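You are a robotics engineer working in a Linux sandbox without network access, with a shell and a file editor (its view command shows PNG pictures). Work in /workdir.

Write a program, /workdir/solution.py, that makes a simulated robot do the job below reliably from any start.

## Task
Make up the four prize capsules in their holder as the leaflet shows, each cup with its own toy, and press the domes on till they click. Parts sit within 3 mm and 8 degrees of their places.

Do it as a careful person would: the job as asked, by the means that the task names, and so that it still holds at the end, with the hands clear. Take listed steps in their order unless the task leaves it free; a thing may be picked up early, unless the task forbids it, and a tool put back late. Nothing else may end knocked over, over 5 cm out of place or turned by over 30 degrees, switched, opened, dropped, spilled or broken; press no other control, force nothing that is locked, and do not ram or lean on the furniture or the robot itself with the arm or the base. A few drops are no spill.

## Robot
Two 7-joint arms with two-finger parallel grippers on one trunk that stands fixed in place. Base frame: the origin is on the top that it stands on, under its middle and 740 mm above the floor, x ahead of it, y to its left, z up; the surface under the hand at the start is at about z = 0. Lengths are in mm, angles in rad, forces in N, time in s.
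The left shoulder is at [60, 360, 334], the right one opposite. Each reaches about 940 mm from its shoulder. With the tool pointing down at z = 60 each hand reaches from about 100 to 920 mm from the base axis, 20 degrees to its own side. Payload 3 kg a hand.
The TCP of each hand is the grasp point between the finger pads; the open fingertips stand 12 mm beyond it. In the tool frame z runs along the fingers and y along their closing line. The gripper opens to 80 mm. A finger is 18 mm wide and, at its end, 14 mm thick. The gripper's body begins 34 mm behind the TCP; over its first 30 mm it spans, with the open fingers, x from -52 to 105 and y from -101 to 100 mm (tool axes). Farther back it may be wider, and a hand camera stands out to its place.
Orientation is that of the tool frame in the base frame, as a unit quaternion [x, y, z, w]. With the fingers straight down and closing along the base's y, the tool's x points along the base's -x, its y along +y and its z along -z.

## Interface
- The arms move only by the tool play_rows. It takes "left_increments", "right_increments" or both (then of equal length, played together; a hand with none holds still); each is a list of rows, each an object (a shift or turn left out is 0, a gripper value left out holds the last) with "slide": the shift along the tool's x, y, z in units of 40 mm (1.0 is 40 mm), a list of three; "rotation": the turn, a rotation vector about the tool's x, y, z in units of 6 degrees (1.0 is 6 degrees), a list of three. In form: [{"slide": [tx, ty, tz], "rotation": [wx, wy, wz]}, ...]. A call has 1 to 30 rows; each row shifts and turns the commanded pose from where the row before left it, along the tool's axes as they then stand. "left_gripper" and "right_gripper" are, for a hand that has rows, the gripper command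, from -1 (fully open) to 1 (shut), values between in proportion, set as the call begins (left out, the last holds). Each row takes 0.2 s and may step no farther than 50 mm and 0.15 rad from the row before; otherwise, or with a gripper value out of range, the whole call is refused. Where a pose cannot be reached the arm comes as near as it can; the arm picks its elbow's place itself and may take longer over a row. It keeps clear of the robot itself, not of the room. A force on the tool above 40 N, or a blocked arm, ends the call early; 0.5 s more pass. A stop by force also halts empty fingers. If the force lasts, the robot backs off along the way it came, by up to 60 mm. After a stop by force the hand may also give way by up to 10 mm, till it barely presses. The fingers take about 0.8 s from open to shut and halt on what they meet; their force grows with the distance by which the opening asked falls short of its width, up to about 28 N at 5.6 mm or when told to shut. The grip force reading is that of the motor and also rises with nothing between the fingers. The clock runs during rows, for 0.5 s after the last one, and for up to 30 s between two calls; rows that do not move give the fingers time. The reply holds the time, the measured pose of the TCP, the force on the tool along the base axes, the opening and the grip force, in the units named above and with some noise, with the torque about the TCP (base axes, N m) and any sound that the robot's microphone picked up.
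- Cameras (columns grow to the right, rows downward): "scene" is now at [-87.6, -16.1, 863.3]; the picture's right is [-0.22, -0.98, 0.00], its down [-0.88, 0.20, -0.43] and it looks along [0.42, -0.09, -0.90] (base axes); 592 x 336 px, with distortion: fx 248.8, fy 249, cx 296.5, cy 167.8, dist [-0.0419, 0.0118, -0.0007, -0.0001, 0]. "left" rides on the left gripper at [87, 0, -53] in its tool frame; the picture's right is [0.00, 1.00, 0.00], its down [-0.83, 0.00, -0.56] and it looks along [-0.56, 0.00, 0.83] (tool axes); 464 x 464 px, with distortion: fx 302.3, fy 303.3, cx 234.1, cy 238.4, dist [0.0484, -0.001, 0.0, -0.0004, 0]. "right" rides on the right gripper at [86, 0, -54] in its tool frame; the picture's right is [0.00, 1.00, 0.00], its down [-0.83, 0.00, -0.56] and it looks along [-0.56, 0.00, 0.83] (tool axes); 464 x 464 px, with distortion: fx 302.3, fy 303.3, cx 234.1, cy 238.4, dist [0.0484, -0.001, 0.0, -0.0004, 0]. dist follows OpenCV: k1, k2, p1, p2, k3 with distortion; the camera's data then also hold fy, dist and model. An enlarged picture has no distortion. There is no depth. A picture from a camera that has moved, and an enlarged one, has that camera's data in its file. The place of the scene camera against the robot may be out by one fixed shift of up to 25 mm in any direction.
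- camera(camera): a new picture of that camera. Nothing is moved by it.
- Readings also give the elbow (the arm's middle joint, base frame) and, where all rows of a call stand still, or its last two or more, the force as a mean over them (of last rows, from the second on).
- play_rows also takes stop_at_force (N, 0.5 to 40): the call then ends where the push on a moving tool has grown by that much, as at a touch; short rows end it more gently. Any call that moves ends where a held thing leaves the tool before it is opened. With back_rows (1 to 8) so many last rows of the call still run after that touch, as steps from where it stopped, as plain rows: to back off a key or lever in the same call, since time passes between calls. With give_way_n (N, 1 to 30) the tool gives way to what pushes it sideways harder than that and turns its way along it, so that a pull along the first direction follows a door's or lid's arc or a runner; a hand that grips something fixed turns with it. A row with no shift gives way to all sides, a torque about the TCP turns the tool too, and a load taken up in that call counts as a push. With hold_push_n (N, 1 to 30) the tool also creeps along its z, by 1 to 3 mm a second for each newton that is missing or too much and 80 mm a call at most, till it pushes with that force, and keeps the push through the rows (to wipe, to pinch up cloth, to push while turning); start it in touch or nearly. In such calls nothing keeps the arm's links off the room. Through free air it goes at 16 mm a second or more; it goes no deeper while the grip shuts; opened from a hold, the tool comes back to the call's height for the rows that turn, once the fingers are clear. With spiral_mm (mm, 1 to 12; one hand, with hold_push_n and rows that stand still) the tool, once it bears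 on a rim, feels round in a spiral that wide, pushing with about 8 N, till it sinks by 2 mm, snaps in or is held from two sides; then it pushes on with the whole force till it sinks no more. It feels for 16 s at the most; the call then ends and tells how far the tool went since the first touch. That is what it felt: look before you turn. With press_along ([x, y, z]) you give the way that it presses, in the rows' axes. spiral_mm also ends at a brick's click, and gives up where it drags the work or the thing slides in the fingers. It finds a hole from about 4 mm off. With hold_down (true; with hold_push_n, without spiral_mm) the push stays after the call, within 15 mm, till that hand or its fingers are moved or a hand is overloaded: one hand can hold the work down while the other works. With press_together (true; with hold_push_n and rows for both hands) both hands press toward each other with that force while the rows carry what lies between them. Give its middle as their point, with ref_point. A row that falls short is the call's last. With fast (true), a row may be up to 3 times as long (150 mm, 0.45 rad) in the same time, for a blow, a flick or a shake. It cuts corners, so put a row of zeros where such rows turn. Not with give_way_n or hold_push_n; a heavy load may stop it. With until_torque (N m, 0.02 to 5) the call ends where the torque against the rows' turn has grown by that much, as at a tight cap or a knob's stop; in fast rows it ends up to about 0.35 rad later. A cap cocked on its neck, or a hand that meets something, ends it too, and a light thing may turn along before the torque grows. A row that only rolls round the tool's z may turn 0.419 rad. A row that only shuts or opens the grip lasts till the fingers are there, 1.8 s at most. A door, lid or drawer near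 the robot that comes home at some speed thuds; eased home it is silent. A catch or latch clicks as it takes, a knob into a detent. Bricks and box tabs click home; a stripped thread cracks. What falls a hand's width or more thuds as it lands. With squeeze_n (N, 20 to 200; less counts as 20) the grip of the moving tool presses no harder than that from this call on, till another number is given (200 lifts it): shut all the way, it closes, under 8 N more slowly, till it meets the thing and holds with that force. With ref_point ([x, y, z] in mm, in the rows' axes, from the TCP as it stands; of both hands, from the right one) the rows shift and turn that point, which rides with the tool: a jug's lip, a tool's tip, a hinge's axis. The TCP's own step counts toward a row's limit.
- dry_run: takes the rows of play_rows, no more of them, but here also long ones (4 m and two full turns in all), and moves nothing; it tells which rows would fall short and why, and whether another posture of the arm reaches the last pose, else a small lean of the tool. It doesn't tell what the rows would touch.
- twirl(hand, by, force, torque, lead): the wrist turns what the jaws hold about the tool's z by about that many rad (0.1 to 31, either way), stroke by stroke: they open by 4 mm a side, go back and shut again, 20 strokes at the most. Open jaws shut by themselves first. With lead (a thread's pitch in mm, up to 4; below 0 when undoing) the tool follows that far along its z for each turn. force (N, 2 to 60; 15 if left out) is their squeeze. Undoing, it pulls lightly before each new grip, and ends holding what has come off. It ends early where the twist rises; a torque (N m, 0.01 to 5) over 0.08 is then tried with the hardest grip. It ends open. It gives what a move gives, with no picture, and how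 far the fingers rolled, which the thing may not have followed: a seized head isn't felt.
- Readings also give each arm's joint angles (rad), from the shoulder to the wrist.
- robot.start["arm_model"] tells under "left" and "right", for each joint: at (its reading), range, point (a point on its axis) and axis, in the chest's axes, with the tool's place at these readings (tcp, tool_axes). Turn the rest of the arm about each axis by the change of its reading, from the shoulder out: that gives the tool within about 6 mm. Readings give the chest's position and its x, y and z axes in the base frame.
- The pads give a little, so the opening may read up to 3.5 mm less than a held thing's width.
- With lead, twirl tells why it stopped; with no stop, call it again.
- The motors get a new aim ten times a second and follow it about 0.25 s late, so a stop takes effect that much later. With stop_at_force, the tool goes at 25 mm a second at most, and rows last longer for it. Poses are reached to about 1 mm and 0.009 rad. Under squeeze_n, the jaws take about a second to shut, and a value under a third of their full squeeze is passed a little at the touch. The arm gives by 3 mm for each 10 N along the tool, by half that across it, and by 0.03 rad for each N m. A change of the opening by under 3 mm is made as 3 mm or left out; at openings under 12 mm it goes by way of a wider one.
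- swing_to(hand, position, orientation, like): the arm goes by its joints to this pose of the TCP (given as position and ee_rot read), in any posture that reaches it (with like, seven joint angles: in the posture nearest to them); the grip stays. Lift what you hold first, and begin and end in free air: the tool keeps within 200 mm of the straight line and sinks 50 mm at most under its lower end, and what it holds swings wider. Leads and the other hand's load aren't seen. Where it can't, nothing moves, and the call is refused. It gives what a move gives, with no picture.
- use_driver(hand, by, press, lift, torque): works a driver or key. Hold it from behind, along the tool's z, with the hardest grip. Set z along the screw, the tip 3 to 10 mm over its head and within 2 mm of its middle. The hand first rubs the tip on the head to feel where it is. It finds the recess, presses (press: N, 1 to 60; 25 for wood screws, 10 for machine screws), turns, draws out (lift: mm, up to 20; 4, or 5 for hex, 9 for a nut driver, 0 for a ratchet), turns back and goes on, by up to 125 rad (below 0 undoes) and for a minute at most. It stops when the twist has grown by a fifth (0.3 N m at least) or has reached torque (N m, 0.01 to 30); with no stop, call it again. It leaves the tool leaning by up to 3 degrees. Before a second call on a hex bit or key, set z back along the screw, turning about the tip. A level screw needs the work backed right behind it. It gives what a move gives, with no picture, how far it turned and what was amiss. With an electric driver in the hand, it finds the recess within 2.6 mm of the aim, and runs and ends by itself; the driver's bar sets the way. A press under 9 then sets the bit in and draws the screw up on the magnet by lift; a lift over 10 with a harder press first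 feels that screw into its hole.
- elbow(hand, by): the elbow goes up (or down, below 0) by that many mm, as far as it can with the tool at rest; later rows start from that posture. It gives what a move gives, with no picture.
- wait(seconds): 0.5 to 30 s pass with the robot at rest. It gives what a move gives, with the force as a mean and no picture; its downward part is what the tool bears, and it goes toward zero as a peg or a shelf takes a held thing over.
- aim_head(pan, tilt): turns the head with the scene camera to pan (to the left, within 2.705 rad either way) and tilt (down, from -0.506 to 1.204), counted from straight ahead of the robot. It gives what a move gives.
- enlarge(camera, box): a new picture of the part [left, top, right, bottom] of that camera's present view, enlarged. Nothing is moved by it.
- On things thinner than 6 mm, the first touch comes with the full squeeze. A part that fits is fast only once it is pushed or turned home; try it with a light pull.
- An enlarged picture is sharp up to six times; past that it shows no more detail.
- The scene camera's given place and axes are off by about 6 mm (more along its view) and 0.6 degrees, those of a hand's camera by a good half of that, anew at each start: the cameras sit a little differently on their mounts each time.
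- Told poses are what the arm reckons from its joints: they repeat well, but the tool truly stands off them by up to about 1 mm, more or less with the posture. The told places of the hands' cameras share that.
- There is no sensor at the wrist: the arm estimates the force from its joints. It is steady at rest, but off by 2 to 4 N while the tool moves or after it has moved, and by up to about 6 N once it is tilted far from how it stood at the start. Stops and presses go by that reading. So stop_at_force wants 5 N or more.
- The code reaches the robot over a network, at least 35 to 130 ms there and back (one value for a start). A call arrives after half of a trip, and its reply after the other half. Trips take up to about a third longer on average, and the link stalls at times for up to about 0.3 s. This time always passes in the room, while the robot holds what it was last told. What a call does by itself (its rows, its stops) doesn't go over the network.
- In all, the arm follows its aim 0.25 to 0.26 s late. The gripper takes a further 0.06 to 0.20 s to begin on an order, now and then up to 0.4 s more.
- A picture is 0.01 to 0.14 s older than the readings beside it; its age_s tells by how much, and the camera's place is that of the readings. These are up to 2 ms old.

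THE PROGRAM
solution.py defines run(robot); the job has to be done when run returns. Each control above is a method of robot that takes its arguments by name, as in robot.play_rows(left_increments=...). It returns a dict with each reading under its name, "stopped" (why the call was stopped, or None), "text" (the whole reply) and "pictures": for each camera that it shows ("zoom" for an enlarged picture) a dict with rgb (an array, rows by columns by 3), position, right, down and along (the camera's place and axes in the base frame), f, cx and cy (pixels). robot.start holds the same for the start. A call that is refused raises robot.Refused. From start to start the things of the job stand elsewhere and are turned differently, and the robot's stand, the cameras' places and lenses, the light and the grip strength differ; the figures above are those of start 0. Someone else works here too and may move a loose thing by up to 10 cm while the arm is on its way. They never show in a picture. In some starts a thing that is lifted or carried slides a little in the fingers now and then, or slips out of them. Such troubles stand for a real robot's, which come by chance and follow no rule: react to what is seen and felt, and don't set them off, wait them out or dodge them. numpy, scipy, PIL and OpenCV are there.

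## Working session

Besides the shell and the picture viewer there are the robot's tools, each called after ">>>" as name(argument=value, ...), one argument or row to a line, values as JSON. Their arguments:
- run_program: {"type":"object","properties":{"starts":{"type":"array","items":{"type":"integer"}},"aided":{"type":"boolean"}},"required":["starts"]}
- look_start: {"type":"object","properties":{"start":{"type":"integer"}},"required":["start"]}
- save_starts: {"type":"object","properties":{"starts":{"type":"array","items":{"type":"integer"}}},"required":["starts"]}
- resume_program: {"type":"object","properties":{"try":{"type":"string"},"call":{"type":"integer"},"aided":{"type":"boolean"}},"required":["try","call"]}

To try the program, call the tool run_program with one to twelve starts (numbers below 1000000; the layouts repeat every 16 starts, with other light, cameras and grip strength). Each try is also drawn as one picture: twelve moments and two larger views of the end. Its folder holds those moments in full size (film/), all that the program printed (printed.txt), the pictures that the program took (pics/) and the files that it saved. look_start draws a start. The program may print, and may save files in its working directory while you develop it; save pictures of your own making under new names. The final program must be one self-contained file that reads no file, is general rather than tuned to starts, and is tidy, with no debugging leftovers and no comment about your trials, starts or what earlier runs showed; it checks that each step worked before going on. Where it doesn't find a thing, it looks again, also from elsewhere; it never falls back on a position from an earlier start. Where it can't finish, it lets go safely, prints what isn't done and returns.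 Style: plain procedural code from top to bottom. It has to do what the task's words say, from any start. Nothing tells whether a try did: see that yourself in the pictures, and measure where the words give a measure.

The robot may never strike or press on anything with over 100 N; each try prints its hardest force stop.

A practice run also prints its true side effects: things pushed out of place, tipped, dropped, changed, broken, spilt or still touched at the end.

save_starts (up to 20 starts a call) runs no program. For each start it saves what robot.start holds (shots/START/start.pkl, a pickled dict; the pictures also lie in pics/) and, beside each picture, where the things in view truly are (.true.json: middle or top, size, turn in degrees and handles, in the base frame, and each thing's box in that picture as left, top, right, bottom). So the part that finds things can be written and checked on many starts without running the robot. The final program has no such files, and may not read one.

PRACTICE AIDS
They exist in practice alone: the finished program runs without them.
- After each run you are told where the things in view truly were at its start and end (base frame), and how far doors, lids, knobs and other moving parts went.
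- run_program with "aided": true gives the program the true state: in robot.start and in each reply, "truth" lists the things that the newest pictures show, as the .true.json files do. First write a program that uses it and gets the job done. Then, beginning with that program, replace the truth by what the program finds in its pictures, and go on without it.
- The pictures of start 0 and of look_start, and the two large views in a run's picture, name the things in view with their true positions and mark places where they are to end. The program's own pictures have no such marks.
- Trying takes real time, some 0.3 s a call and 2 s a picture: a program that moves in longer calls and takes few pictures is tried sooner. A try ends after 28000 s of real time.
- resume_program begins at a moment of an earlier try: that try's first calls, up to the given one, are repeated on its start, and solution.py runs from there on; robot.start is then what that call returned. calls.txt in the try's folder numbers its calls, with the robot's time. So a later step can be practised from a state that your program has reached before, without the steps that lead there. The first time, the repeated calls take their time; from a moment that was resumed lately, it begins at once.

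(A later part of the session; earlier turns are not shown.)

```bash
cd /workdir && cat src/55_measure.py src/60_survey.py
```

```text
# ---------------------------------------------------------------- measuring things

def band_outline(view, kind, foot, lean=(0, 0), squash=0.0):
    """The edges of a band in a picture: their pixels, and the directions in which it gets brighter.

    A grip narrows the band's radius across the camera's line of sight by `squash`.
    """
    radius, height, half_width, half_height, sides = BANDS[kind]
    axes = camera_pose(view)[1]
    tipped = (Rotation.from_rotvec([*lean, 0]) * Rotation.from_euler("z", bearing(axes[:, 0]) + np.pi / 2)).as_matrix()
    circle = heading(np.linspace(0, 2 * np.pi, 72, endpoint=False)).T
    outward = circle @ tipped[:, :2].T
    points = foot + (circle * [radius, radius - squash]) @ tipped[:, :2].T + height * tipped[:, 2]
    middle, wider, higher = project(view, points + np.array([0 * outward, outward, 0 * outward + tipped[:, 2]]))
    normal = (np.roll(middle, 1, 0) - np.roll(middle, -1, 0)) @ [[0, 1], [-1, 0]]
    normal *= (np.sign(((wider - middle) * normal).sum(1)) / np.linalg.norm(normal, axis=1))[:, None]
    half = (half_width * np.abs(((wider - middle) * normal).sum(1))
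            + half_height * np.abs(((higher - middle) * normal).sum(1)))[:, None]
    return np.vstack([middle + side * half * normal for side in sides]), np.vstack([-side * normal for side in sides])


def brightness(view):
    if "brightness" not in view:
        view["brightness"] = cv2.GaussianBlur(40 * np.log(view["rgb"] @ np.float32([0.45, 0.4, 0.15]) + 25), (0, 0), 0.9)
    return view["brightness"]


def edges_near(view, pixels, normals, window):
    """How far along each normal the nearest clear rise in brightness lies; NaN where there is none."""
    steps = np.arange(-window - 1, window + 1.01, 0.25)
    line = pixels[:, None] + steps[:, None] * normals[:, None]
    rise = 4 * np.gradient(ndimage.map_coordinates(brightness(view), [line[..., 1], line[..., 0]], order=1,
                                                   cval=np.nan), axis=1)
    rise = np.nan_to_num(rise) * np.isfinite(rise).all(1)[:, None]
    best = (np.sqrt(np.maximum(rise, 0)) * (1 - 0.4 * (steps / (window + 1)) ** 2)).argmax(1)
    top = rise[np.arange(len(rise)), best]
    weight = np.maximum(rise - 0.6 * top[:, None], 0) * (np.abs(steps - steps[best][:, None]) <= 1.5)
    return np.where((top > 0.5) & (np.abs(steps[best]) <= window), weight @ steps / (weight.sum(1) + 1e-9), np.nan)


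def fit_outlines(outlines, start, leeway, windows):
    """Fit the numbers that `outlines` turns into (view, pixels, normals) to the pictures' edges.

    Gives them, and the share of the outlines' points that lie on an edge.
    """
    numbers, leeway = np.array(start, float), np.array(leeway, float)
    for window in windows:
        drawn = outlines(numbers)
        pixels, normals = (np.vstack([outline[k] for outline in drawn]) for k in (1, 2))
        offsets = np.concatenate([edges_near(*outline, window) for outline in drawn])
        seen = np.isfinite(offsets)
        slopes = np.array([((np.vstack([outline[1] for outline in outlines(numbers + nudge / 20)]) - pixels) * normals).sum(1)
                           for nudge in np.diag(leeway)]).T[seen] * 20
        misses, drift = offsets[seen], (numbers - start) / leeway
        for _ in range(8):
            weighted = slopes.T / (1 + (misses / max(0.5, window / 4)) ** 2)
            step = np.linalg.solve(weighted @ slopes + np.eye(len(numbers)), weighted @ offsets[seen] - drift)
            misses = offsets[seen] - slopes @ step
        numbers = numbers + step * leeway
    inside = ((pixels > 3) & (pixels < drawn[0][0]["size"] - 4)).all(1)
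    return numbers, (np.abs(misses) < 1).sum() / max(inside.sum(), len(inside) / 3)


def band_votes(views, kind, foot, reach, lean=(0, 0)):
    """Where, within `reach` of `foot` and in its plane, the pictures show such a band best."""
    radius, height, half_width, half_height, sides = BANDS[kind]
    step, size, tipped = 0.5, int((radius + 5) / 0.5), Rotation.from_rotvec([*lean, 0]).as_matrix()
    grid = foot + level_grid((0, 0), [reach + size * step] * 2, step, height) @ tipped.T
    slopes = [np.nan_to_num(np.gradient(cv2.GaussianBlur(sample(view, grid, brightness(view)), (0, 0), 0.8)))
              for view in views]
    slopes = np.mean([slope / np.maximum(np.hypot(*slope), 1.5) for slope in slopes], 0)
    offsets = np.mgrid[-size:size + 1, -size:size + 1] * step
    distance = np.hypot(*offsets) + 1e-9
    weight = sum(-side * np.exp(-((distance - radius - side * (half_width + half_height / 2)) / 0.5) ** 2) for side in sides)
    votes = sum(cv2.matchTemplate(slope.astype(np.float32), (weight * offset / distance).astype(np.float32), cv2.TM_CCORR)
                for slope, offset in zip(slopes, offsets)) / np.abs(weight).sum()
    return votes.max(), grid[size:, size:][peak(votes)] - height * tipped[:, 2]


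def fit_band(views, kind, foot, free, lean=(0, 0), squash=0.0):
    """A band's foot, its lean, and the share of it that shows there.

    `free` gives the leeway of its place, its height and its lean.
    """
    def outlines(trial):
        return [(view, *band_outline(view, kind, trial[:3], trial[3:], squash)) for view in views]

    numbers, share = fit_outlines(outlines, [*foot, *lean], np.repeat(free, (2, 1, 2)) + 1e-5, (6, 4, 2.5, 2))
    return numbers[:3], numbers[3:], share


def measure_band(view, kind, foot, reach, height=0.0, lean=0.0):
    """Fit a level band that lies within `reach` of `foot`, with so much leeway of its height and its lean."""
    return fit_band([view], kind, band_votes([view], kind, foot, reach)[1], (3, height, lean))


def find_tilted_band(views, kind, spot):
    """Fit a band that lies near `spot` at any height and with any lean up to an eighth of a turn."""
    leans = [lean for lean in product(np.arange(-0.75, 0.8, 0.15), repeat=2) if np.hypot(*lean) < 0.8]
    guesses = sorted(((*band_votes(views, kind, at(spot, level), 22, lean), lean)
                      for level in range(0, 34, 4) for lean in leans), key=lambda guess: -guess[0])
    return max((fit_band(views, kind, foot, (3, 3, 0.1), lean) for _, foot, lean in guesses[:12]), key=lambda fit: fit[2])


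def dark_spots(view, middle):
    """The pixels of the small black spots near a point, and how faint each is against what lies round it."""
    scale = view["f"] / np.linalg.norm(middle - camera_pose(view)[0])
    value = cv2.GaussianBlur(view["rgb"].max(2), (0, 0), 0.15 * scale)
    size = 2 * int(2.4 * scale) + 1
    around = cv2.morphologyEx(value, cv2.MORPH_CLOSE, cv2.getStructuringElement(cv2.MORPH_ELLIPSE, (size, size)))
    depth = np.maximum(0.62 - value / (around + 1), 0) * (around > 60)
    labels, count = ndimage.label(depth > 0)
    indices = np.arange(1, count + 1)
    areas = ndimage.sum(depth > 0, labels, indices) / scale ** 2
    kept = indices[(areas > 0.7) & (areas < 11) & (ndimage.maximum(depth, labels, indices) > 0.1)] if count else []
    spots = np.array(ndimage.center_of_mass(np.minimum(depth, 0.1), labels, kept)).reshape(-1, 2)
    circle = heading(np.arange(16) * np.pi / 8)[:, None]
    inner, outer = (ndimage.map_coordinates(value, spots.T[..., None] + radius * scale * circle, order=1, mode="nearest")
                    for radius in (0.5, 2.1))
    return spots[:, ::-1], np.maximum(0, inner.mean(1) / (np.sort(outer)[:, 3] + 1) - 0.4) / 0.45


def find_face(view, toy, foot, reach, faced):
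    """A toy's foot, within `reach` of `foot`, and the way it faces; None if its eyes don't show.

    `faced` is the way it faced before, if that is known: it tells its left eye from its right.
    """
    half, height, ahead = EYES[toy]
    pixels, faint = dark_spots(view, foot + height * UP)
    spots, best = unproject(view, pixels, foot[2] + height)[:, :2], (1.0, None)
    for pair in map(list, permutations(range(len(spots)), 2)):
        right_eye, left_eye = spots[pair]
        face = bearing(left_eye - right_eye) - np.pi / 2
        middle = (left_eye + right_eye) / 2 - ahead * heading(face)
        doubt = np.linalg.norm([(apart(left_eye, right_eye) / 2 / half - 1) / 0.15, apart(middle, foot) / reach,
                                faint[pair].max()])
        if doubt < best[0] and (faced is None or np.cos(face - faced) > 0):
            best = (doubt, (at(middle, foot[2]), wrap(face)))
    return best[1]


def toy_outline(view, spot):
    """The camera's place, and how far the toy at `spot` reaches in each direction on a level; NaN where it is hidden."""
    step, eye = 0.75, camera_pose(view)[0]
    grid = level_grid(spot, (75, 75), step, 14.0)
    tint = np.ptp(np.log(mosaic([view], grid, step) / TABLE), axis=2)
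    distance = np.linalg.norm(grid[..., :2] - spot[:2], axis=2)
    shown = shown_at(grid, eye)[0] & np.isfinite(tint) & (distance < 42)
    labels = ndimage.label(ndimage.binary_opening(shown & (tint > 0.22), iterations=2))[0]
    inner = labels[(distance < 12) & (labels > 0)]
    if not len(inner):
        return eye, TURNS * np.nan
    toy = labels == np.bincount(inner).argmax()
    reaches, cut_off = grid[toy][:, :2] @ heading(TURNS), ndimage.binary_dilation(~shown, iterations=3)[toy]
    return eye, np.where(cut_off[reaches.argmax(0)], np.nan, reaches.max(0))


def toy_body(toy, tilt, toward):
    """Points round a toy, from its middle, with its head tipped by `tilt` to the bearing `toward`."""
    heights = np.linspace(-0.5, 0.5, 6) * SIZES[toy].height
    points = [at(radius * way, height) for radius, height in zip(PROFILES[toy], heights) for way in heading(TURNS).T]
    return Rotation.from_euler("yz", [tilt, toward]).apply(points)


def fit_toy(toy, outlines, spot, tilt=0.0, toward=0.0):
    """Fit a toy that stands or lies on the table to its outlines. Gives the misfit, and x, y, tilt and bearing."""
    def misses(trial):
        body = toy_body(toy, trial[2] * bool(tilt), trial[3])
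        body += at(trial, -body[:, 2].min())
        casts = [eye + (body - eye) * (14 - eye[2]) / (body[:, 2:] - eye[2]) for eye, _ in outlines]
        gaps = np.array([(cast[:, :2] @ heading(TURNS)).max(0) - reach for cast, (_, reach) in zip(casts, outlines)])
        return np.append(gaps[np.isfinite(gaps)], (trial - start) * [0.05, 0.05, 12, 1])

    start = np.array([*spot[:2], tilt, toward])
    fit = least_squares(misses, start, x_scale=[1, 1, 0.1, 0.1], loss="soft_l1", max_nfev=20)
    return fit.cost / len(fit.fun), fit.x


def fit_camera(camera, views, holder, leeway):
    """Correct a camera's mount from its views of the empty seats. Gives the holder, or None if it doesn't fit."""
    def rims(trial):
        world[camera + " fix"] = trial[:6]
        return np.array([project(view, at(seat, BANDS["seat"][1])) for view in views for seat in seats_of(trial[6:])])

    def outlines(trial):
        world[camera + " fix"] = trial[:6]
        return [(view, *band_outline(view, "seat", at(seat, 0))) for view in views for seat in seats_of(trial[6:])]

    start = np.append(world.get(camera + " fix", np.zeros(6)), holder)
    votes = [max(((view, *band_votes([view], "seat", at(seat, level), 18)) for level in range(-16, 17, 4)),
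                 key=lambda vote: vote[1]) for view in views for seat in seats_of(holder)]
    pixels = np.array([project(view, foot + BANDS["seat"][1] * UP) for view, _, foot in votes])
    clear = np.array([vote for _, vote, _ in votes]) > 0.3
    trace("votes", np.round([vote for _, vote, _ in votes], 2))
    start = least_squares(lambda trial: np.append((rims(trial) - pixels)[clear], (trial - start) / leeway),
                          start, x_scale=leeway, loss="soft_l1").x
    numbers, share = fit_outlines(outlines, start, leeway, (4, 3, 2, 1.5))
    world[camera + " fix"] = numbers[:6]
    trace("fit", share)
    return numbers[6:] if share > 0.6 and clear.reshape(-1, 4).any(0).all() else None


# ---------------------------------------------------------------- getting to know the table

def posts_around(spot):
    """The holder's plate, and all loose parts and seats but those at `spot`, as upright cylinders."""
    posts = [(*place, *SIZES[kind_of(name)][:2]) for name, place in world["loose"]]
    posts += [(*seat, 32 if top < 40 else 27, top) for seat, top in zip(seats_of(world["holder"]), world["tops"])]
    plate = [(*(world["holder"][:2] + along * heading(world["holder"][2] + np.pi / 2)), 36.5, FLOOR + 0.5)
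             for along in range(-160, 161, 20)]
    return [post for post in posts if apart(post, spot) > 20] + plate


def pillars():
    """The arms' stands and the mast, as upright cylinders."""
    return [(*shoulder(hand)[:2], 103, 400) for hand in HANDS] + [(0, 0, 40, 900)]


def skyline():
    """What a travelling hand has to pass over."""
    if "holder" not in world:
        return [(0, 0, 1e4, 280)]
    return [(0, 0, 1e4, 36)] + [(*seat, 36, top) for seat, top in zip(seats_of(world["holder"]), world["tops"])]


def clear_the_view():
    """Lift both hands and park them at their own sides."""
    for hand in sorted(HANDS, key=lambda hand: position(hand)[2]):
        park(hand, -0.38 * np.sign(shoulder(hand)[1]))


def head_views():
    """The whole table from the head, and its six parts enlarged."""
    return [look("scene")] + [look("scene", np.array([x, y, 0]), 560) for x in (450, 150) for y in (480, -480, 0)]


def note_parts(found):
    """Keep the loose parts that were seen clearly."""
    for score, name, place in found:
        if score > 0.55 and (name == "dome" or name not in world["placed"]):
            world["loose"] = [(known, spot) for known, spot in world["loose"]
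                              if apart(spot, place) > 22 and (known != name or name == "dome")] + [(name, place)]


def forget(spot):
    world["loose"] = [(name, place) for name, place in world["loose"] if apart(place, spot) > 22]


def survey():
    """Find the holder and read the leaflet. Gives the head camera's views."""
    for pan, tilt in ((0, 1.1), (0.3, 1.0), (-0.3, 1.0), (0, 1.2)):
        call("aim_head", pan=pan, tilt=tilt)
        now["head view"] = view_of(call("camera", camera="scene")["pictures"]["scene"], "scene")
        views = head_views()
        holder = find_holder(views, (340, 0), (180, 540))
        leaflet = holder is not None and find_leaflet(views, holder)
        plan = leaflet and read_leaflet(leaflet)
        if plan:
            world.update(holder=holder, leaflet=leaflet, cups=plan[0], toys=plan[1])
            return views
    raise Stuck("the holder and its leaflet can't be made out")


def calibrate(hand):
    """Correct the hand's camera by views of the empty holder from three sides. Gives the holder."""
    holder = world["holder"]
    ways = ways_to(hand, holder[:2], 100, 220, holder[2] + np.radians([0, -70, 70]), 80, [])
    families = [[way for way in ways if np.allclose(way["posture"][:6], first["posture"][:6])] for first in ways]
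    for family in sorted(families, key=lambda family: sum(way["cost"] - 20 for way in family))[:6]:
        way = min(family, key=lambda way: abs(way["yaw"] - holder[2]))
        found = find_holder([look(hand)], holder[:2], (90, 220)) if take_way(way) else None
        if found is None or not move(hand, at(found, 100)):
            continue
        views = []
        for way in sorted(family, key=lambda way: way["yaw"]):
            if swing(hand, rolled_to(hand, [joints(hand)], way["yaw"])[0], at(found, 100), pointing_down(way["yaw"])):
                views.append(look(hand))
        if len(views) > 1:
            found = fit_camera(hand, views, found, np.array([4, 4, 7, 0.006, 0.006, 0.006, 10, 10, 0.05]))
            trace("calibrated", hand, len(views), found, 1, world[hand + " fix"] * [1, 1, 1, 57, 57, 57])
            if found is not None:
                return found
            del world[hand + " fix"]
    raise Stuck(f"the {hand} hand's camera can't make out the holder")


def settle_cameras(views):
    """Calibrate the hands' cameras, and bring the head camera's views in line with theirs."""
    from_head = world["holder"]
    for hand in sorted(HANDS, key=lambda hand: -apart(shoulder(hand), from_head)):
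        holder = calibrate(hand)
        world["scene fix"] = np.append(at(holder - from_head, 0) @ views[0]["told"][1], np.zeros(3))
        fit_camera("scene", views[1:], holder, np.array([20, 20, 20, 1e-4, 1e-4, 1e-4, 0.01, 0.01, 0.02]))
        trace("scene fix", camera_pose(views[0])[0] - views[0]["told"][0])
        world.update(holder=holder, leaflet=find_leaflet(views, holder) or world["leaflet"])


def viewing_ways(spot, back, height):
    """Ways for a hand to look at `spot` from any side, standing so far back and so high."""
    return [way for hand in HANDS for yaw in TURNS[::2, None]
            for way in ways_to(hand, spot[:2] - back * heading(yaw[0]), height, height, yaw, 80, [])]


def search_by_hand(enough):
    """Look at one part of the table after another, behind the shoulders first, till `enough` is found."""
    for ahead, aside in ((100, 180), (150, -190), (370, 90), (-60, 250), (380, -230), (340, 330)):
        for hand in HANDS[::-1]:
            if enough():
                return
            spot = shoulder(hand)[:2] + [ahead, aside * np.sign(shoulder(hand)[1])]
            way = take_nearest(viewing_ways(spot, 110, 240))
            if way:
                note_parts(find_parts([look(way["hand"])], spot, (210, 210)))
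                trace("searched", spot, len(world["loose"]))


def look_over_table():
    """Bring the list of loose parts up to date with the head camera."""
    clear_the_view()
    note_parts(find_parts(head_views(), (310, 0), (320, 760)))


def whereabouts(name, shunned):
    """Where loose parts of that name lie, but for the `shunned` spots. If none is known, all cameras look for one."""
    def known():
        return [place for loose, place in world["loose"]
                if loose == name and all(apart(place, spot) > 22 for spot in shunned)]

    if not known():
        look_over_table()
        search_by_hand(known)
    if not known():
        raise Stuck("no arm can get to it" if shunned else "it can't be found")
    return known()
```

```bash
cd /workdir && cat src/70_handle.py
```

```text
# ---------------------------------------------------------------- getting hold of a part

def new_part(name, foot=None, seat=None):
    """What is known of a part. `face` is the way a toy faces, and `tilt` a rotation vector. `failed` lists
    the yaws at which a grip has failed, and `shunned` the spots to which no arm has found a way."""
    return {"name": name, "size": SIZES[kind_of(name)], "seat": seat, "foot": foot, "face": None, "tilt": np.zeros(2),
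            "failed": [], "shunned": [], "corrections": 0}


def is_level(part):
    return part["size"] == SIZES[kind_of(part["name"])]


def seat_foot(part):
    return at(seats_of(world["holder"])[part["seat"]], part["size"].level)


def hover_height(part):
    """The TCP's height from which a hand looks at the part and comes down on it."""
    return part["foot"][2] + part["size"].grip + 46


def grip_point(part, yaw, lean, short):
    """Where the TCP is in the grip. A leaning hand keeps its fingertips off the table."""
    return part["foot"] + at(-short * heading(yaw), max(part["size"].grip, 13.5 + 8 * lean))


def carry_plans(part, tried):
    """Plans, best first: a way to the part, not near a yaw in `tried`, and the ways on to its seat.

    A toy's two yaws differ by the turn that it needs, and best show its face to the camera.
    """
    size, foot, seat, front = part["size"], part["foot"], seat_foot(part), world["holder"][2]
    onward = front if part["face"] is None else part["face"] + np.pi
    plans = []
    for hand in HANDS:
        picks = ways_to(hand, foot[:2], foot[2] + size.grip, hover_height(part), onward + TURNS, size.width + 20,
                        posts_around(foot))
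        drops = ways_to(hand, seat[:2], seat[2] + size.grip, max(*world["tops"], 36) + size.grip + 10, front + TURNS,
                        size.width + 10, posts_around(seat))
        for pick in picks:
            aside = abs(wrap(pick["yaw"] - onward))
            fitting = [drop for drop in drops if part["face"] is None
                       or abs(wrap(pick["yaw"] - onward - drop["yaw"] + front)) < 0.01]
            if fitting and all(abs(wrap(pick["yaw"] - yaw)) > 1.5 for yaw in tried):
                changes = np.abs([drop["posture"] - pick["posture"] for drop in fitting])
                costs = (np.array([drop["cost"] + 0.3 * abs(wrap(drop["yaw"] - front)) for drop in fitting])
                         + 0.25 * changes.max(1) + 0.4 * changes[:, 4])
                cost = (pick["cost"] + costs.min() + 0.25 * np.abs(pick["posture"] - joints(hand)).max()
                        + 0.5 * (position(other(hand))[2] < 300)
                        + (part["face"] is not None) * (0.8 * min(aside, 1) + 2.5 * (aside > 0.9))
                        + 3 * sum(abs(wrap(pick["yaw"] - yaw)) < 0.5 for yaw in part["failed"]))
                plans.append((cost, pick, [fitting[index] for index in costs.argsort()]))
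    return [plan[1:] for plan in sorted(plans, key=lambda plan: plan[0])]


def ways_in_stance(part, yaws, lean, short):
    """Both hands' ways to the part at these yaws, leaning so much and with the TCP so far short of its axis."""
    point, gap, posts = grip_point(part, yaws[0], lean, short), part["size"].width + 20, posts_around(part["foot"])
    return [dict(way, short=short) for hand in HANDS
            for way in ways_to(hand, point[:2], point[2], hover_height(part), np.array(yaws), gap, posts, lean)]


def any_ways(part):
    """Ways to the part with any yaw, or with the hand leaning away from the nearest pillar or seat; best first."""
    tall = pillars() + [(*seat, 32) for seat in seats_of(world["holder"])]
    facing = bearing(min(tall, key=lambda post: apart(post, part["foot"]) - post[2])[:2] - part["foot"][:2])
    stances = [(TURNS, 0, 0)] + [([facing + aside], lean, short) for aside in (0, -0.35, 0.35)
                                 for lean, short in LEANS if short < part["size"].radius]
    return sorted((way for stance in stances for way in ways_in_stance(part, *stance)),
                  key=lambda way: way["cost"] + 3 * way["lean"] + 0.15 * way["short"]
                  + 25 * abs(part["tilt"] @ heading(way["yaw"])))


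def measure(hand, part, reach, level=False):
    """Look closely within `reach` of the part's place. Tells whether it was measured there.

    With `level`, a cup's or dome's height is measured too.
    """
    kind, foot = kind_of(part["name"]), part["foot"]
    if kind in TOYS:
        found = find_face(look(hand, foot + EYES[kind][1] * UP, 36 + 2 * reach), kind, foot, reach, part["face"])
        if found:
            part["foot"], part["face"] = found
        trace_part("face", part, found is not None)
        return found is not None
    view = look(hand, foot + BANDS[kind][1] * UP, 62 + 2 * reach)
    found, _, share = measure_band(view, kind, foot, reach, height=2 * level)
    clear = share > (0.5 if level else 0.3)
    if clear:
        part["foot"] = found
    trace_part("band", part, share)
    return clear


def sight(hand, part):
    """From above, find the part on the table anew. Tells whether it is about there."""
    name, view = part["name"], look(hand)
    if name == "dome":
        spot, _, score = measure_band(view, name, at(part["foot"], 0), 35)
    else:
        score, _, spot = next(found for found in find_parts([view], part["foot"], (150, 150)) if found[1] == name)
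    trace("sight", name, score, spot[:2] - part["foot"][:2])
    forget(part["foot"])
    if score < 0.5:
        return False
    if name in TOYS:
        spot = fit_toy(name, [toy_outline(view, spot)], spot)[1]
    if apart(spot, part["foot"]) > 10:
        part["face"] = None
    if part["face"] is None:
        part["foot"] = at(spot, 0)
    note_parts([(1, name, part["foot"][:2])])
    return True


def come_over(part):
    """Bring a hand over the part, ready to grip it. Gives the plan, or None if the part has to be found anew."""
    tried = []
    for _ in range(8):
        plans = carry_plans(part, tried if part["face"] is None else [])
        pick, drops = next((plan for plan in plans[:24:3] if take_way(plan[0])), (None, None))
        if not pick:
            if part["foot"][2] < 6 and not (part["name"] in TOYS and set_upright(part)):
                bring_out(part)
            return None
        hand, planned = pick["hand"], part["face"]
        if part["foot"][2] < 6 and not sight(hand, part):
            return None
        if apart(part["foot"], pick["target"]) > 25:
            tried = []
            continue
        measured = measure(hand, part, 9)
        if part["name"] not in TOYS:
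            if not measured:
                forget(part["foot"])
            return (pick, drops) if measured else None
        if part["foot"][2] > 6 and not measured:
            part["failed"].append(pick["yaw"])
        elif planned is not None and part["face"] is not None and abs(wrap(part["face"] - planned)) < 0.2:
            return dict(pick, yaw=pick["yaw"] + wrap(part["face"] - planned)), drops
        tried.append(pick["yaw"])
    return None


def holds(hand, part):
    return abs(now[hand + "_finger_gap"] - part["size"].width) < part["size"].play


def in_hand(hand, part):
    """The part's foot in the tool's frame, and how its face is turned against the hand."""
    turn = None if part["face"] is None else wrap(part["face"] - yaw_of(hand))
    return orientation(hand).inv().apply(part["foot"] - position(hand)), turn


def follow(hand, part, hold):
    """Set the part's place from the hand that holds it."""
    part["foot"] = position(hand) + orientation(hand).apply(hold[0])
    part["face"] = None if hold[1] is None else wrap(yaw_of(hand) + hold[1])


def rise(hand, height):
    for _ in range(3):
        if position(hand)[2] > height or move(hand, at(now[hand]["aim"][0], height), pace=12):
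            return


def let_go(hand, part):
    """Open the fingers, at first only a little, so that they don't kick the part, and lift them clear."""
    set_fingers(hand, now[hand + "_finger_gap"] + (1.6 if part["name"] in TOYS else 2.5))
    set_fingers(hand, part["size"].width + part["size"].play + 8)
    now[hand]["load"] = 0.0
    rise(hand, hover_height(part))


def take_up(part, way):
    """Grip the part and lift it. Gives its hold in the hand, or None."""
    hand, stance = way["hand"], (way["yaw"], way["lean"], way["short"])
    level, top, point = part["foot"][2], hover_height(part), grip_point(part, *stance)
    set_fingers(hand, part["size"].width + 20)
    if move(hand, at(point, top), turn=pointing_down(way["yaw"], way["lean"])):
        move(hand, point, pace=12, stop_at_force=10)
    there = np.linalg.norm(position(hand) - point) < 3
    if there and not way["lean"] and is_level(part):
        there = measure(hand, part, 5, level=True) or part["name"] in TOYS
    if there and apart(grip_point(part, *stance), position(hand)) < 3:
        set_fingers(hand, 0, squeeze_n=20)
        trace("gripped", now[hand + "_finger_gap"], position(hand) - point)
        if holds(hand, part):
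            forget(part["foot"])
            offset, turn = in_hand(hand, part)
            now[hand]["load"] = point[2] - level
            rise(hand, top)
            return offset * [1, 0, 1], turn
    trace("NOTE grip failed", part["name"], there, now[hand + "_finger_gap"], position(hand) - point)
    part["foot"][2] = level
    part["failed"].append(way["yaw"])
    let_go(hand, part)
    return None


# ---------------------------------------------------------------- awkward parts

def free_spots(place):
    """Spots on the table where a hand has room on all its sides, the nearest to `place` first."""
    spots = level_grid((300, 0), (180, 460), 20, 0.0).reshape(-1, 3)
    near, far = (np.column_stack([spots + height * UP, np.full(len(spots), radius)])[:, None]
                 for height, radius in ((10, 55), (80, 120)))
    room = np.minimum.reduce([post_clearance(near, posts_around(np.zeros(2))), post_clearance(far, pillars()),
                              leaflet_clearance(far)])
    return sorted(spots[room > 0], key=lambda spot: apart(spot, place))


def put_aside(hand, part, lean):
    """Set the held part on a free spot of the table, with the hand leaning so much, or else where it is."""
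    low = now[hand]["load"]
    if holds(hand, part):
        take_nearest([way for spot in free_spots(position(hand))[:60:10] for yaw in TURNS[::3, None]
                      for way in ways_to(hand, spot[:2], low, low + 60, yaw, 60, posts_around(spot), lean)])
        trace("ASIDE", position(hand), joints(hand), now[hand + "_finger_gap"])
    if holds(hand, part):
        if move(hand, at(now[hand]["aim"][0], low + 8), pace=12, stop_at_force=10):
            sink(hand, 8, pace=5, stop_at_force=8)
        note_parts([(1, part["name"], position(hand)[:2])])
    part["foot"] = at(position(hand), 0)
    let_go(hand, part)


def bring_out(wanted):
    """Move a part that an upright hand can't take or see from its front, or else its neighbour, to a free spot."""
    parts = [wanted] + [new_part(name, at(place, 0)) for name, place in world["loose"]
                        if 22 < apart(place, wanted["foot"]) < 90]
    part, way = next(((part, way) for part in parts for way in any_ways(part)[:30:3] if take_way(way)), (None, None))
    if not way:
        trace("NOTE no way", wanted["foot"])
        wanted["shunned"].append(wanted["foot"])
        return
    planned = part["foot"]
    trace("BRING OUT", part["name"], way["hand"], way["lean"], way["short"], way["own"], part["foot"])
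    if is_level(part):
        if not sight(way["hand"], part) or apart(part["foot"], planned) > 7:
            return
        measure(way["hand"], part, 9)
    if take_up(part, way):
        put_aside(way["hand"], part, way["lean"])


def views_round(part):
    """Views of a part from up to three sides."""
    ways, views = viewing_ways(part["foot"], 30, 110), []
    while len(views) < 3 and (way := take_nearest(ways)):
        if not (views or part["name"] == "dome" or sight(way["hand"], part)):
            break
        views.append(look(way["hand"], at(part["foot"], 14), 4 * part["size"].radius + 55))
        ways = [later for later in ways if abs(wrap(later["yaw"] - way["yaw"])) > 1.2]
    return views


def turn_over(part, yaws, lean, height):
    """Take a part with the hand leaning forward, and let it go at that height with the hand leaning back so much."""
    ways = [dict(way, cost=way["cost"] - 30 * ahead + 3 * sum(np.cos(yaw - np.array(part["failed"])) > 0.8))
            for ahead in (0.6, 0.48, 0.25, 0) for yaw in yaws for way in ways_in_stance(part, [yaw], ahead, 4)]
    way = take_nearest(ways)
    if not way:
        bring_out(part)
    elif take_up(part, way):
        trace("TURN", part["name"], way["lean"], now[way["hand"] + "_finger_gap"])
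        now[way["hand"]]["load"] = height
        put_aside(way["hand"], part, lean)
        forget(part["foot"])
        look_over_table()


def stand_up(part, views):
    """If a toy has toppled, stand it up. Tells whether it had."""
    name = part["name"]
    outlines = [toy_outline(view, part["foot"]) for view in views]
    starts = [(0, 0)] + [(tilt, toward) for tilt in (LYING[name], 2.7) for toward in TURNS[::6]]
    pose = min((fit_toy(name, outlines, part["foot"], *start) for start in starts), key=lambda fit: fit[0])[1]
    trace_part("POSE", part, np.degrees(pose[2:]))
    if abs(pose[2]) > 0.5:
        turn_over(dict(part, size=SIZES["toppled"], foot=at(pose, 0), face=None), [pose[3] + np.pi], -1.05, 26.0)
    return abs(pose[2]) > 0.5


def set_level(part, views):
    """If a cup or dome lies tilted or upside down, set it level on the table. Tells whether it did lie so."""
    kind, size = kind_of(part["name"]), part["size"]
    foot, lean, share = find_tilted_band(views, kind, part["foot"])
    tilt = np.linalg.norm(lean)
    trace_part("POSE", dict(part, foot=foot), (np.degrees(tilt), share))
    if kind == "cup" and share < 0.55:
        turn_over(dict(part, size=SIZES["upturned"]), TURNS[::3], -1.45, 55.0)
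    elif share < 0.25:
        return False
    elif kind == "dome" and 22 < foot[2] < 33:
        yaws = bearing(lean) - np.pi / 2 + np.array([0, -0.6, 0.6])
        turn_over(dict(part, size=SIZES["upturned"], foot=at(foot, 0)), yaws, -1.45, 55.0)
    elif tilt > 0.05:
        sunk, axis = size.radius * np.sin(tilt), Rotation.from_rotvec([*lean, 0]).apply(UP)
        bring_out(dict(part, size=size._replace(grip=size.grip * axis[2] + sunk - 1, play=9.0), tilt=lean,
                       foot=at(foot + BANDS[kind][1] * axis, max(foot[2] - sunk, 0))))
    else:
        part["foot"] = at(foot, max(foot[2], 0))
        return False
    return True


def set_upright(part):
    """Look at a loose part from all sides, and set it upright if it isn't. Tells whether there was need."""
    views = views_round(part) if part["foot"][2] < 6 else []
    return len(views) > 1 and (stand_up if part["name"] in TOYS else set_level)(part, views)


# ---------------------------------------------------------------- putting a part in its place

def carry(hand, part, drops):
    """Bring the held part over its seat. Tells whether it got there in the hand."""
    return any(holds(hand, part) and take_way(drop) for drop in drops[:15:3]) and holds(hand, part)


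def place_for(hand, part):
    """Where the hand's camera shows that the part's foot belongs: a cup in its seat's ring, a dome on
    its cup, and a toy midway between the middles of both."""
    kind, goal = kind_of(part["name"]), seat_foot(part)
    view, shifts = look(hand, at(goal, 25), 80), []
    for band in {"cup": ["seat"], "dome": ["cup"]}.get(kind, ["seat", "cup"]):
        foot = at(goal, FLOOR if band == "cup" else 0)
        found, _, share = measure_band(view, band, foot, 4, height=3 * (kind == "dome"))
        trace("under", band, found - foot, share)
        if share > 0.25:
            shifts.append(found - foot)
    return goal + np.mean(shifts, 0) if shifts else goal


def measure_held(hand, part, hold):
    """The part's hold as the hand's camera shows it now. A toy may have turned, a cup or dome slid down."""
    kind = kind_of(part["name"])
    follow(hand, part, hold)
    before = dict(part)  # dev
    if kind in TOYS:
        measure(hand, part, 5)
        trace("held", orientation(hand).inv().apply(part["foot"] - before["foot"]), before["face"] and np.degrees(wrap(part["face"] - before["face"])))
    else:
        view = look(hand, part["foot"] + BANDS[kind][1] * UP, 70)
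        squash = 0.73 if kind == "cup" else max(0, 51 - now[hand + "_finger_gap"]) / 2
        found, _, share = max((fit_band([view], kind, part["foot"] - slid * UP, (0.05, 2, 0), squash=squash)
                               for slid in np.arange(0, 10, 1.5)), key=lambda fit: fit[2])
        trace("held (3, 0.1)", squash, orientation(hand).inv().apply(found - part["foot"]), np.zeros(2), share)
        if share > 0.25:
            part["foot"] = found
    trace_part("over", part, 0)
    return in_hand(hand, part)


def line_up(hand, hold, goal, yaw, within):
    """Bring the held part's foot to `goal`. The arm follows no tiny step, so it comes at it anew in short hops."""
    target = goal - pointing_down(yaw).apply(hold[0])
    move(hand, target, turn=pointing_down(yaw), pace=8, stop_at_force=10)
    for hop in range(14):
        miss = apart(goal, position(hand) + orientation(hand).apply(hold[0]))
        trace("line up", miss, position(hand)[2] - target[2])
        if miss < within * (1 + hop / 14) or now["stopped"]:
            break
        move(hand, target + at(2 * heading(2.4 * hop), 4), target, pace=5)
    return not now["stopped"]


def set_down(hand, part, hold):
    """From over its seat, put the held part in its place and let go.

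    A dome is let go just over the cup's rim: pushed on in the grip, it would jolt the cup and shift the toy.
    """
    kind, yaw = kind_of(part["name"]), yaw_of(hand)
    if kind == "dome":
        line_up(hand, hold, at(seat_foot(part), RIM + 16), yaw, 5)
    goal = place_for(hand, part)
    hold = measure_held(hand, part, hold)
    if hold[1] is not None:
        yaw = world["holder"][2] + np.pi - hold[1]
    ready = 25.0 if kind == "cup" else RIM + 4
    if line_up(hand, hold, at(goal, ready), yaw, 0.35 if kind == "dome" else 0.6):
        depths = {"cup": ready - goal[2] - 0.3, "dome": ready - goal[2] - 5.3}
        sink(hand, depths.get(kind, now[hand]["aim"][0][2] - TIP - RIM - 1.5), pace=5, stop_at_force=8)
    follow(hand, part, hold)
    trace("down", part["foot"] - goal, now["stopped"], now[hand + "_finger_gap"])
    part["foot"][2] = part["size"].level
    world["tops"][part["seat"]] = part["size"].level + part["size"].height
    let_go(hand, part)


def dome_on_seat(hand, part):
    """Measure a dome on its cup. Gives how far it leans, or None if it isn't there."""
    foot = at(part["foot"], part["size"].level + 1.5)
    found, lean, share = measure_band(look(hand, foot, 76), "dome", foot, 7, height=3, lean=0.1)
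    trace("dome on seat", found - seat_foot(part), lean * 57, share)
    if share < 0.3:
        return None
    part["foot"] = found
    return np.linalg.norm(lean)


def press_home(hand, part):
    """Press a dome that lies level on its cup with shut fingers, harder each time. Tells whether it went home."""
    move(hand, part["foot"] + 53 * UP, pace=12)
    lean = dome_on_seat(hand, part)
    if lean is None or lean > 0.03 or part["foot"][2] > RIM - 1.4:
        trace("NOTE cocked")
        return False
    loose, clicks = part["foot"], now["clicks"]
    set_fingers(hand, 0)
    going = move(hand, loose + (part["size"].height + TIP + 3) * UP, pace=5, stop_at_force=10)
    unloaded = now[hand + "_wrist_force"][2]
    for _ in range(10):
        if not going or now["clicks"] > clicks or now[hand + "_wrist_force"][2] - unloaded > 31:
            break
        going = sink(hand, 1.5)
        trace("press", position(hand) - loose, np.subtract(now[hand + "_wrist_force"], [0, 0, unloaded]), now["clicks"] - clicks)
    sink(hand, now[hand]["aim"][0][2] - loose[2] - 53, pace=4)
    set_fingers(hand, 70)
    seen = dome_on_seat(hand, part) is not None
    rise(hand, hover_height(part))
    trace("capsule", now["clicks"] > clicks, part["foot"] - loose)
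    trace_seat(part["seat"])
    return now["clicks"] > clicks or (seen and part["foot"][2] < loose[2] - 0.9)


def askew(part):
    """How far a toy has to turn to face the holder's front."""
    return 0 if part["face"] is None else wrap(world["holder"][2] + np.pi - part["face"])


def set_right(hand, part, middle):
    """Turn a toy by turning its cup, or else push it to `middle` between half-shut fingers."""
    yaw = yaw_of(hand)
    if abs(askew(part)) > ASKEW:
        turn, low, gap = np.clip(askew(part), -0.7, 0.7), FLOOR + SIZES["cup"].grip, SIZES["cup"].width
    else:
        yaw += wrap(2 * (bearing(middle - part["foot"]) + np.pi / 2 - yaw)) / 2
        turn, low, gap = 0, RIM + TIP + 1.3, NUDGE_GAPS[part["name"]]
    trace("SET RIGHT", part["name"], np.degrees(askew(part)), middle - part["foot"], np.degrees(yaw))
    set_fingers(hand, gap + 22)
    if (move(hand, at(middle, position(hand)[2]), turn=pointing_down(yaw))
            and move(hand, at(middle, low + 10), pace=12, stop_at_force=10)
            and move(hand, at(middle, low), pace=5, stop_at_force=8)):
        set_fingers(hand, gap + 4)
        set_fingers(hand, 0 if turn else gap)
        trace("nudged", now[hand + "_finger_gap"], position(hand) - middle, now[hand + "_grasp_force"])
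        if turn and move(hand, now[hand]["aim"][0], turn=pointing_down(yaw + turn)):
            part["face"] = wrap(part["face"] + turn)
        if not turn:
            part["foot"] = at(middle, part["size"].level)
        set_fingers(hand, now[hand + "_finger_gap"] + 3)
        set_fingers(hand, gap + 12)
    rise(hand, hover_height(part))
```

```bash
cd /workdir && cat src/80_job.py src/dev_trace.py e27.py mk.sh fin.py sm.py sh.sh
```

```text
# ---------------------------------------------------------------- the job

def sits_right(part, middle):
    """Whether a cup or toy may be left as it is. With each correction, a little more is allowed."""
    trace("sits", part["name"], part["foot"] - middle, np.degrees(askew(part)))
    return apart(part["foot"], middle) < OFF + 0.25 * min(part["corrections"], 4) and abs(askew(part)) < ASKEW


def try_to_put_in(part, wary):
    """One go at a part. Tells whether it sits right now. Its place is cleared if it has to be found anew.

    When `wary`, it isn't taken for granted that the part stands upright.
    """
    name = part["name"]
    plan = None if wary and set_upright(part) else come_over(part)
    if not plan:
        part["foot"] = None
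        return False
    pick, drops = plan
    hand = pick["hand"]
    if name != "dome" and part["foot"][2] > 6:
        middle = place_for(hand, part)
        if sits_right(part, middle):
            return True
        part["corrections"] += 1
        if name in TOYS:
            set_right(hand, part, middle)
            return False
    hold = take_up(part, pick)
    if not hold:
        look_over_table()
        if len(part["failed"]) > 1:
            part["foot"] = None
        return False
    if not carry(hand, part, drops):
        trace_part("LOST", part, (now["stopped"], now[hand + "_finger_gap"], position(hand)))
        part["failed"].append(pick["yaw"])
        fell_at_seat = not holds(hand, part) and apart(position(hand), seat_foot(part)) < 40
        put_aside(hand, part, 0)
        look_over_table()
        part.update(foot=seat_foot(part) if fell_at_seat else None, face=None)
        return False
    set_down(hand, part, hold)
    if name == "dome":
        return press_home(hand, part)
    return measure(hand, part, 9) and sits_right(part, place_for(hand, part))


def put_in(name, seat):
    """Fetch a part and put it in its place, over again till it sits right."""
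    part = new_part(name, seat=seat)
    for go in range(14):
        if part["foot"] is None:
            spot = min(whereabouts(name, part["shunned"]), key=lambda place: apart(place, seat_foot(part)))
            part.update(foot=at(spot, 0), face=None)
        trace("=====", name, seat, part["foot"])
        if try_to_put_in(part, go > 1 or part["failed"] or over_holder(part["foot"], part["size"].radius - 5)):
            return
    raise Stuck("it doesn't get into its place")


def empty_hands():
    """Lower whatever a hand still holds till it touches, and let it go."""
    for hand in HANDS:
        if now[hand]["load"]:
            move(hand, at(position(hand), now[hand]["load"]), pace=5, stop_at_force=8)
            set_fingers(hand, 70)
            now[hand]["load"] = 0.0
            rise(hand, 130)


def make_up_capsules():
    """All cups, then all toys, then all domes. A part that is stuck is tried again after the others."""
    wanted, reasons = [[cup, toy, "dome"] for cup, toy in zip(world["cups"], world["toys"])], {}
    for count in (3, 3, 2, 2, 1, 1, 3, 2, 1):
        for seat, names in enumerate(wanted):
            if len(names) == count:
                try:
                    put_in(names[0], seat)
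                    world["placed"].append(names.pop(0))
                except (Stuck, now["robot"].Refused) as reason:
                    trace("NOTE stuck", names[0], reason)
                    reasons[seat] = reason
                    empty_hands()
    for seat, names in enumerate(wanted):
        if names:
            print(f"Not done: capsule {seat + 1} from the left lacks its {', '.join(names)}. The {names[0]}: {reasons[seat]}.")


def run(robot):
    now.update(robot.start, robot=robot, clicks=0)
    world.update(loose=[], placed=[], tops=[BANDS["seat"][1]] * 4)
    read_arm_models(robot.start)
    for hand in HANDS:
        take_aim_from_readings(hand)
        note_mount(hand, robot.start["pictures"][hand])
        rise(hand, 390)
    try:
        clear_the_view()
        views = survey()
        settle_cameras(views)
        note_parts(find_parts(views, (310, 0), (320, 760)))
        search_by_hand(lambda: len(world["loose"]) >= 12)
        trace("loose", world["loose"])
        make_up_capsules()
    except (Stuck, robot.Refused) as reason:
        print(f"Nothing is done: {reason}.")
    clear_the_view()


np.set_printoptions(precision=2, suppress=True, linewidth=200, legacy="1.25")
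LOG = open("trace.txt", "w")


def trace(*a):
    print(f"[{now.get('t', 0):.0f}]", *[round(float(x), 2) if isinstance(x, (float, np.floating)) else x for x in a], file=LOG, flush=True)


def true_of(name, foot):
    words = name.split()
    things = [t for t in now.get("truth", []) if all(w in t["name"] for w in words)]
    return min(things, key=lambda t: apart(t["centre"], foot), default=None)


def trace_part(tag, part, extra):
    t = true_of(part["name"], part["foot"])
    more = ""
    if t:
        more = f"| err {part['foot'] - at(t['centre'], t['foot_top_z'][0])} tilt {t['tilt']}"
        if part["face"] is not None:
            more += f" yaw err {np.degrees(wrap(part['face'] - np.radians(t['yaw'] - 90))):.1f}"
    trace(tag, part["name"], part["foot"], part["face"] and round(np.degrees(part["face"]), 1), extra, more)


def trace_seat(seat):
    spot = seats_of(world["holder"])[seat]
    trace("TRUE", [(t["name"].split()[-1], np.array(t["centre"]) - at(spot, 0), t["yaw"], t["tilt"]) for t in now.get("truth", []) if apart(t["centre"], spot) < 25])


import copy
import pickle
import sys
LOOKS = open("looks.pkl", "wb")
plain_look = look


def look(camera, point=None, width=None):
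    view = plain_look(camera, point, width)
    frame = sys._getframe(1)
    pickle.dump({"camera": camera, "told": view["told"], "point": point, "width": width, "by": frame.f_code.co_name, "from": frame.f_back.f_code.co_name,
                 "part": strip(frame.f_locals.get("part")), "world": copy.deepcopy(world),
                 "now": {k: strip(v) for k, v in now.items() if k not in ("robot", "arm_model", "text", "pictures")}}, LOOKS)
    LOOKS.flush()
    return view


def strip(v):
    return {k: strip(x) for k, x in v.items() if k != "rgb"} if isinstance(v, dict) else tuple(v) if isinstance(v, Size) else v


def restore(robot, run):
    import glob
    with open(glob.glob(f"/workdir/runs/{run}*/looks.pkl")[0], "rb") as h:
        while True:
            l = pickle.load(h)
            if l["now"]["t"] >= robot.start["t"] - 0.25: break
    world.update(l["world"]); now.update(l["now"])
    if "left" not in now:
        s = pickle.load(open("/workdir/shots/0/start.pkl", "rb")); now.update(s); read_arm_models(s)
        for hand in HANDS: note_mount(hand, s["pictures"][hand])
    now.update(robot.start, robot=robot)
    for hand in HANDS: now[hand].setdefault("aim", (position(hand), orientation(hand)))
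    trace("restored", l["now"]["t"], robot.start["t"], l["by"], l["part"])
    return l["part"] and dict(l["part"], size=SIZES[kind_of(l["part"]["name"])])


plain_carry, plain_put_in, DONE, RNG = carry, put_in, set(), []


def carry(hand, part, drops):
    if not RNG:
        RNG.append(np.random.default_rng(int(abs(world["holder"][0] * 1e6)) % 100000))
    rng, key = RNG[0], (part["name"], part["seat"])
    fresh = key not in DONE
    DONE.add(key)
    if not fresh or part["name"] in TOYS:
        return plain_carry(hand, part, drops)
    if not plain_carry(hand, part, drops):
        return False
    while True:
        off = rng.uniform(22, 62) * heading(rng.uniform(0, 6.3))
        if part["name"] != "dome" or min(apart(seat_foot(part)[:2] + off, s) for s in seats_of(world["holder"])) > 30: break
    move(hand, position(hand) + at(off, 0))
    here = position(hand)
    set_fingers(hand, now[hand + "_finger_gap"] + 7)
    set_fingers(hand, 0)
    look("scene")
    seen = list(now.get("truth", []))
    look(hand)
    now["truth"] = seen + list(now.get("truth", []))
    t = true_of(part["name"], here)
    trace("DROP", part["name"], part["seat"], (here - seat_foot(part)).round(), "->", t and (np.array(t["centre"]) - at(seat_foot(part), 0)).round(), t and t["tilt"])
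    return False


def put_in(name, seat):
    if (name, seat, 1) in DONE: raise Stuck("dev once")
    DONE.add((name, seat, 1))
    return plain_put_in(name, seat)
#!/bin/bash
cat src/[0-8]*.py src/dev_trace.py "$@" > solution.py; python3 -m py_compile solution.py
"""src -> tidy solution.py (no tracing)"""
import glob,re,ast
s=''.join(open(f).read() for f in sorted(glob.glob('src/[0-8]*.py')))
s=''.join(l for l in s.splitlines(True) if not re.match(r'\s*trace(_part|_seat)?\(',l) and not l.rstrip().endswith('# dev'))
s=s.replace(' as refusal:',':')
ast.parse(s); assert 'trace' not in s
open('solution.py','w').write(s)
print(len(s.splitlines()),'lines; long:',[i+1 for i,l in enumerate(s.splitlines()) if len(l)>120])
import sys,glob,re
import numpy as np
for r in sorted(sum([glob.glob(f'runs/{a}*') for a in sys.argv[1:]],[])):
    print('##',r, open(r+'/printed.txt').read()[-150:].strip())
    last=None; out=[]; errs=[]
    for l in open(r+'/trace.txt'):
        l=l.rstrip(); w=l.split('] ',1)[1] if '] ' in l else l
        nums=lambda s:[float(x) for x in re.findall(r'-?\d+\.?\d*(?:e-?\d+)?',s)]
        if w.startswith('====='):
            k=w.split('[')[0]
            pass
            last=k
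        elif re.match(r'STOPPED|refused|LOST|POSE|STAND|SET RIGHT|route None|NOTE',w): out.append(re.sub(r'stopped in row|; the commanded.*|the force on the tool changed by as much as was asked| it found no way.*','',l)[:130]+'  <'+(last or '')[6:]+'>')
        elif w.startswith('BRING'): out.append(l)
        elif w.startswith('held ['):
            n=nums(w)
            if max(map(abs,n[:3]))>1.2 or (len(n)>3 and abs(n[3])>4): out.append(l[:150]+'  <'+last[6:]+'>')
        elif w.startswith('held (3, 0.1)'):
            n=nums(w)[3:]
            if max(map(abs,n[:3]))>1.5 or max(map(abs,n[3:5]))>1.5 or n[-1]<0.5: out.append(l[:150]+'  <'+last[6:]+'>')
        elif w.startswith('TRUE'):
            t=re.findall(r"\('(\w+)', array\(\[(.*?)\]\), (.*?), (.*?)\)",w)
            errs.append(' '.join('%s %.1f'%(a[:3],np.hypot(*nums(b)[:2]))+('/%d'%(float(c)+90) if a not in('cup','dome') else '')+(' z%d'%nums(b)[2] if a=='dome' and nums(b)[2]!=50 else '')+(' tilt'+d if d!='0' else '') for a,b,c,d in t))
        elif w.startswith('loose'):
            n=w.count('array')
            if n!=12: out.append(l[:12]+' %d'%n)
        elif w.startswith('capsule False'): out.append(l[:30])
        elif w.startswith('calibrated') and nums(w)[4]<0.8: out.append(l[:150])
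    print('\n'.join(o[:170] for o in (out if len(out)<16 else out[:14]+['... %d more'%(len(out)-14)]))); print(' | '.join(errs), l.split(' ')[0])
#!/bin/bash
for f in runs/$1*/trace.txt; do echo "## $f"; grep -a "DROP\|NOTE\|BRING\|STOPPED\|POSE\|TURN\|refused\|ASIDE" $f | sed 's/; the commanded.*//; s/  */ /g; s/yaw err.*//' | cut -c1-${2:-135} | head -${3:-45}; done
```

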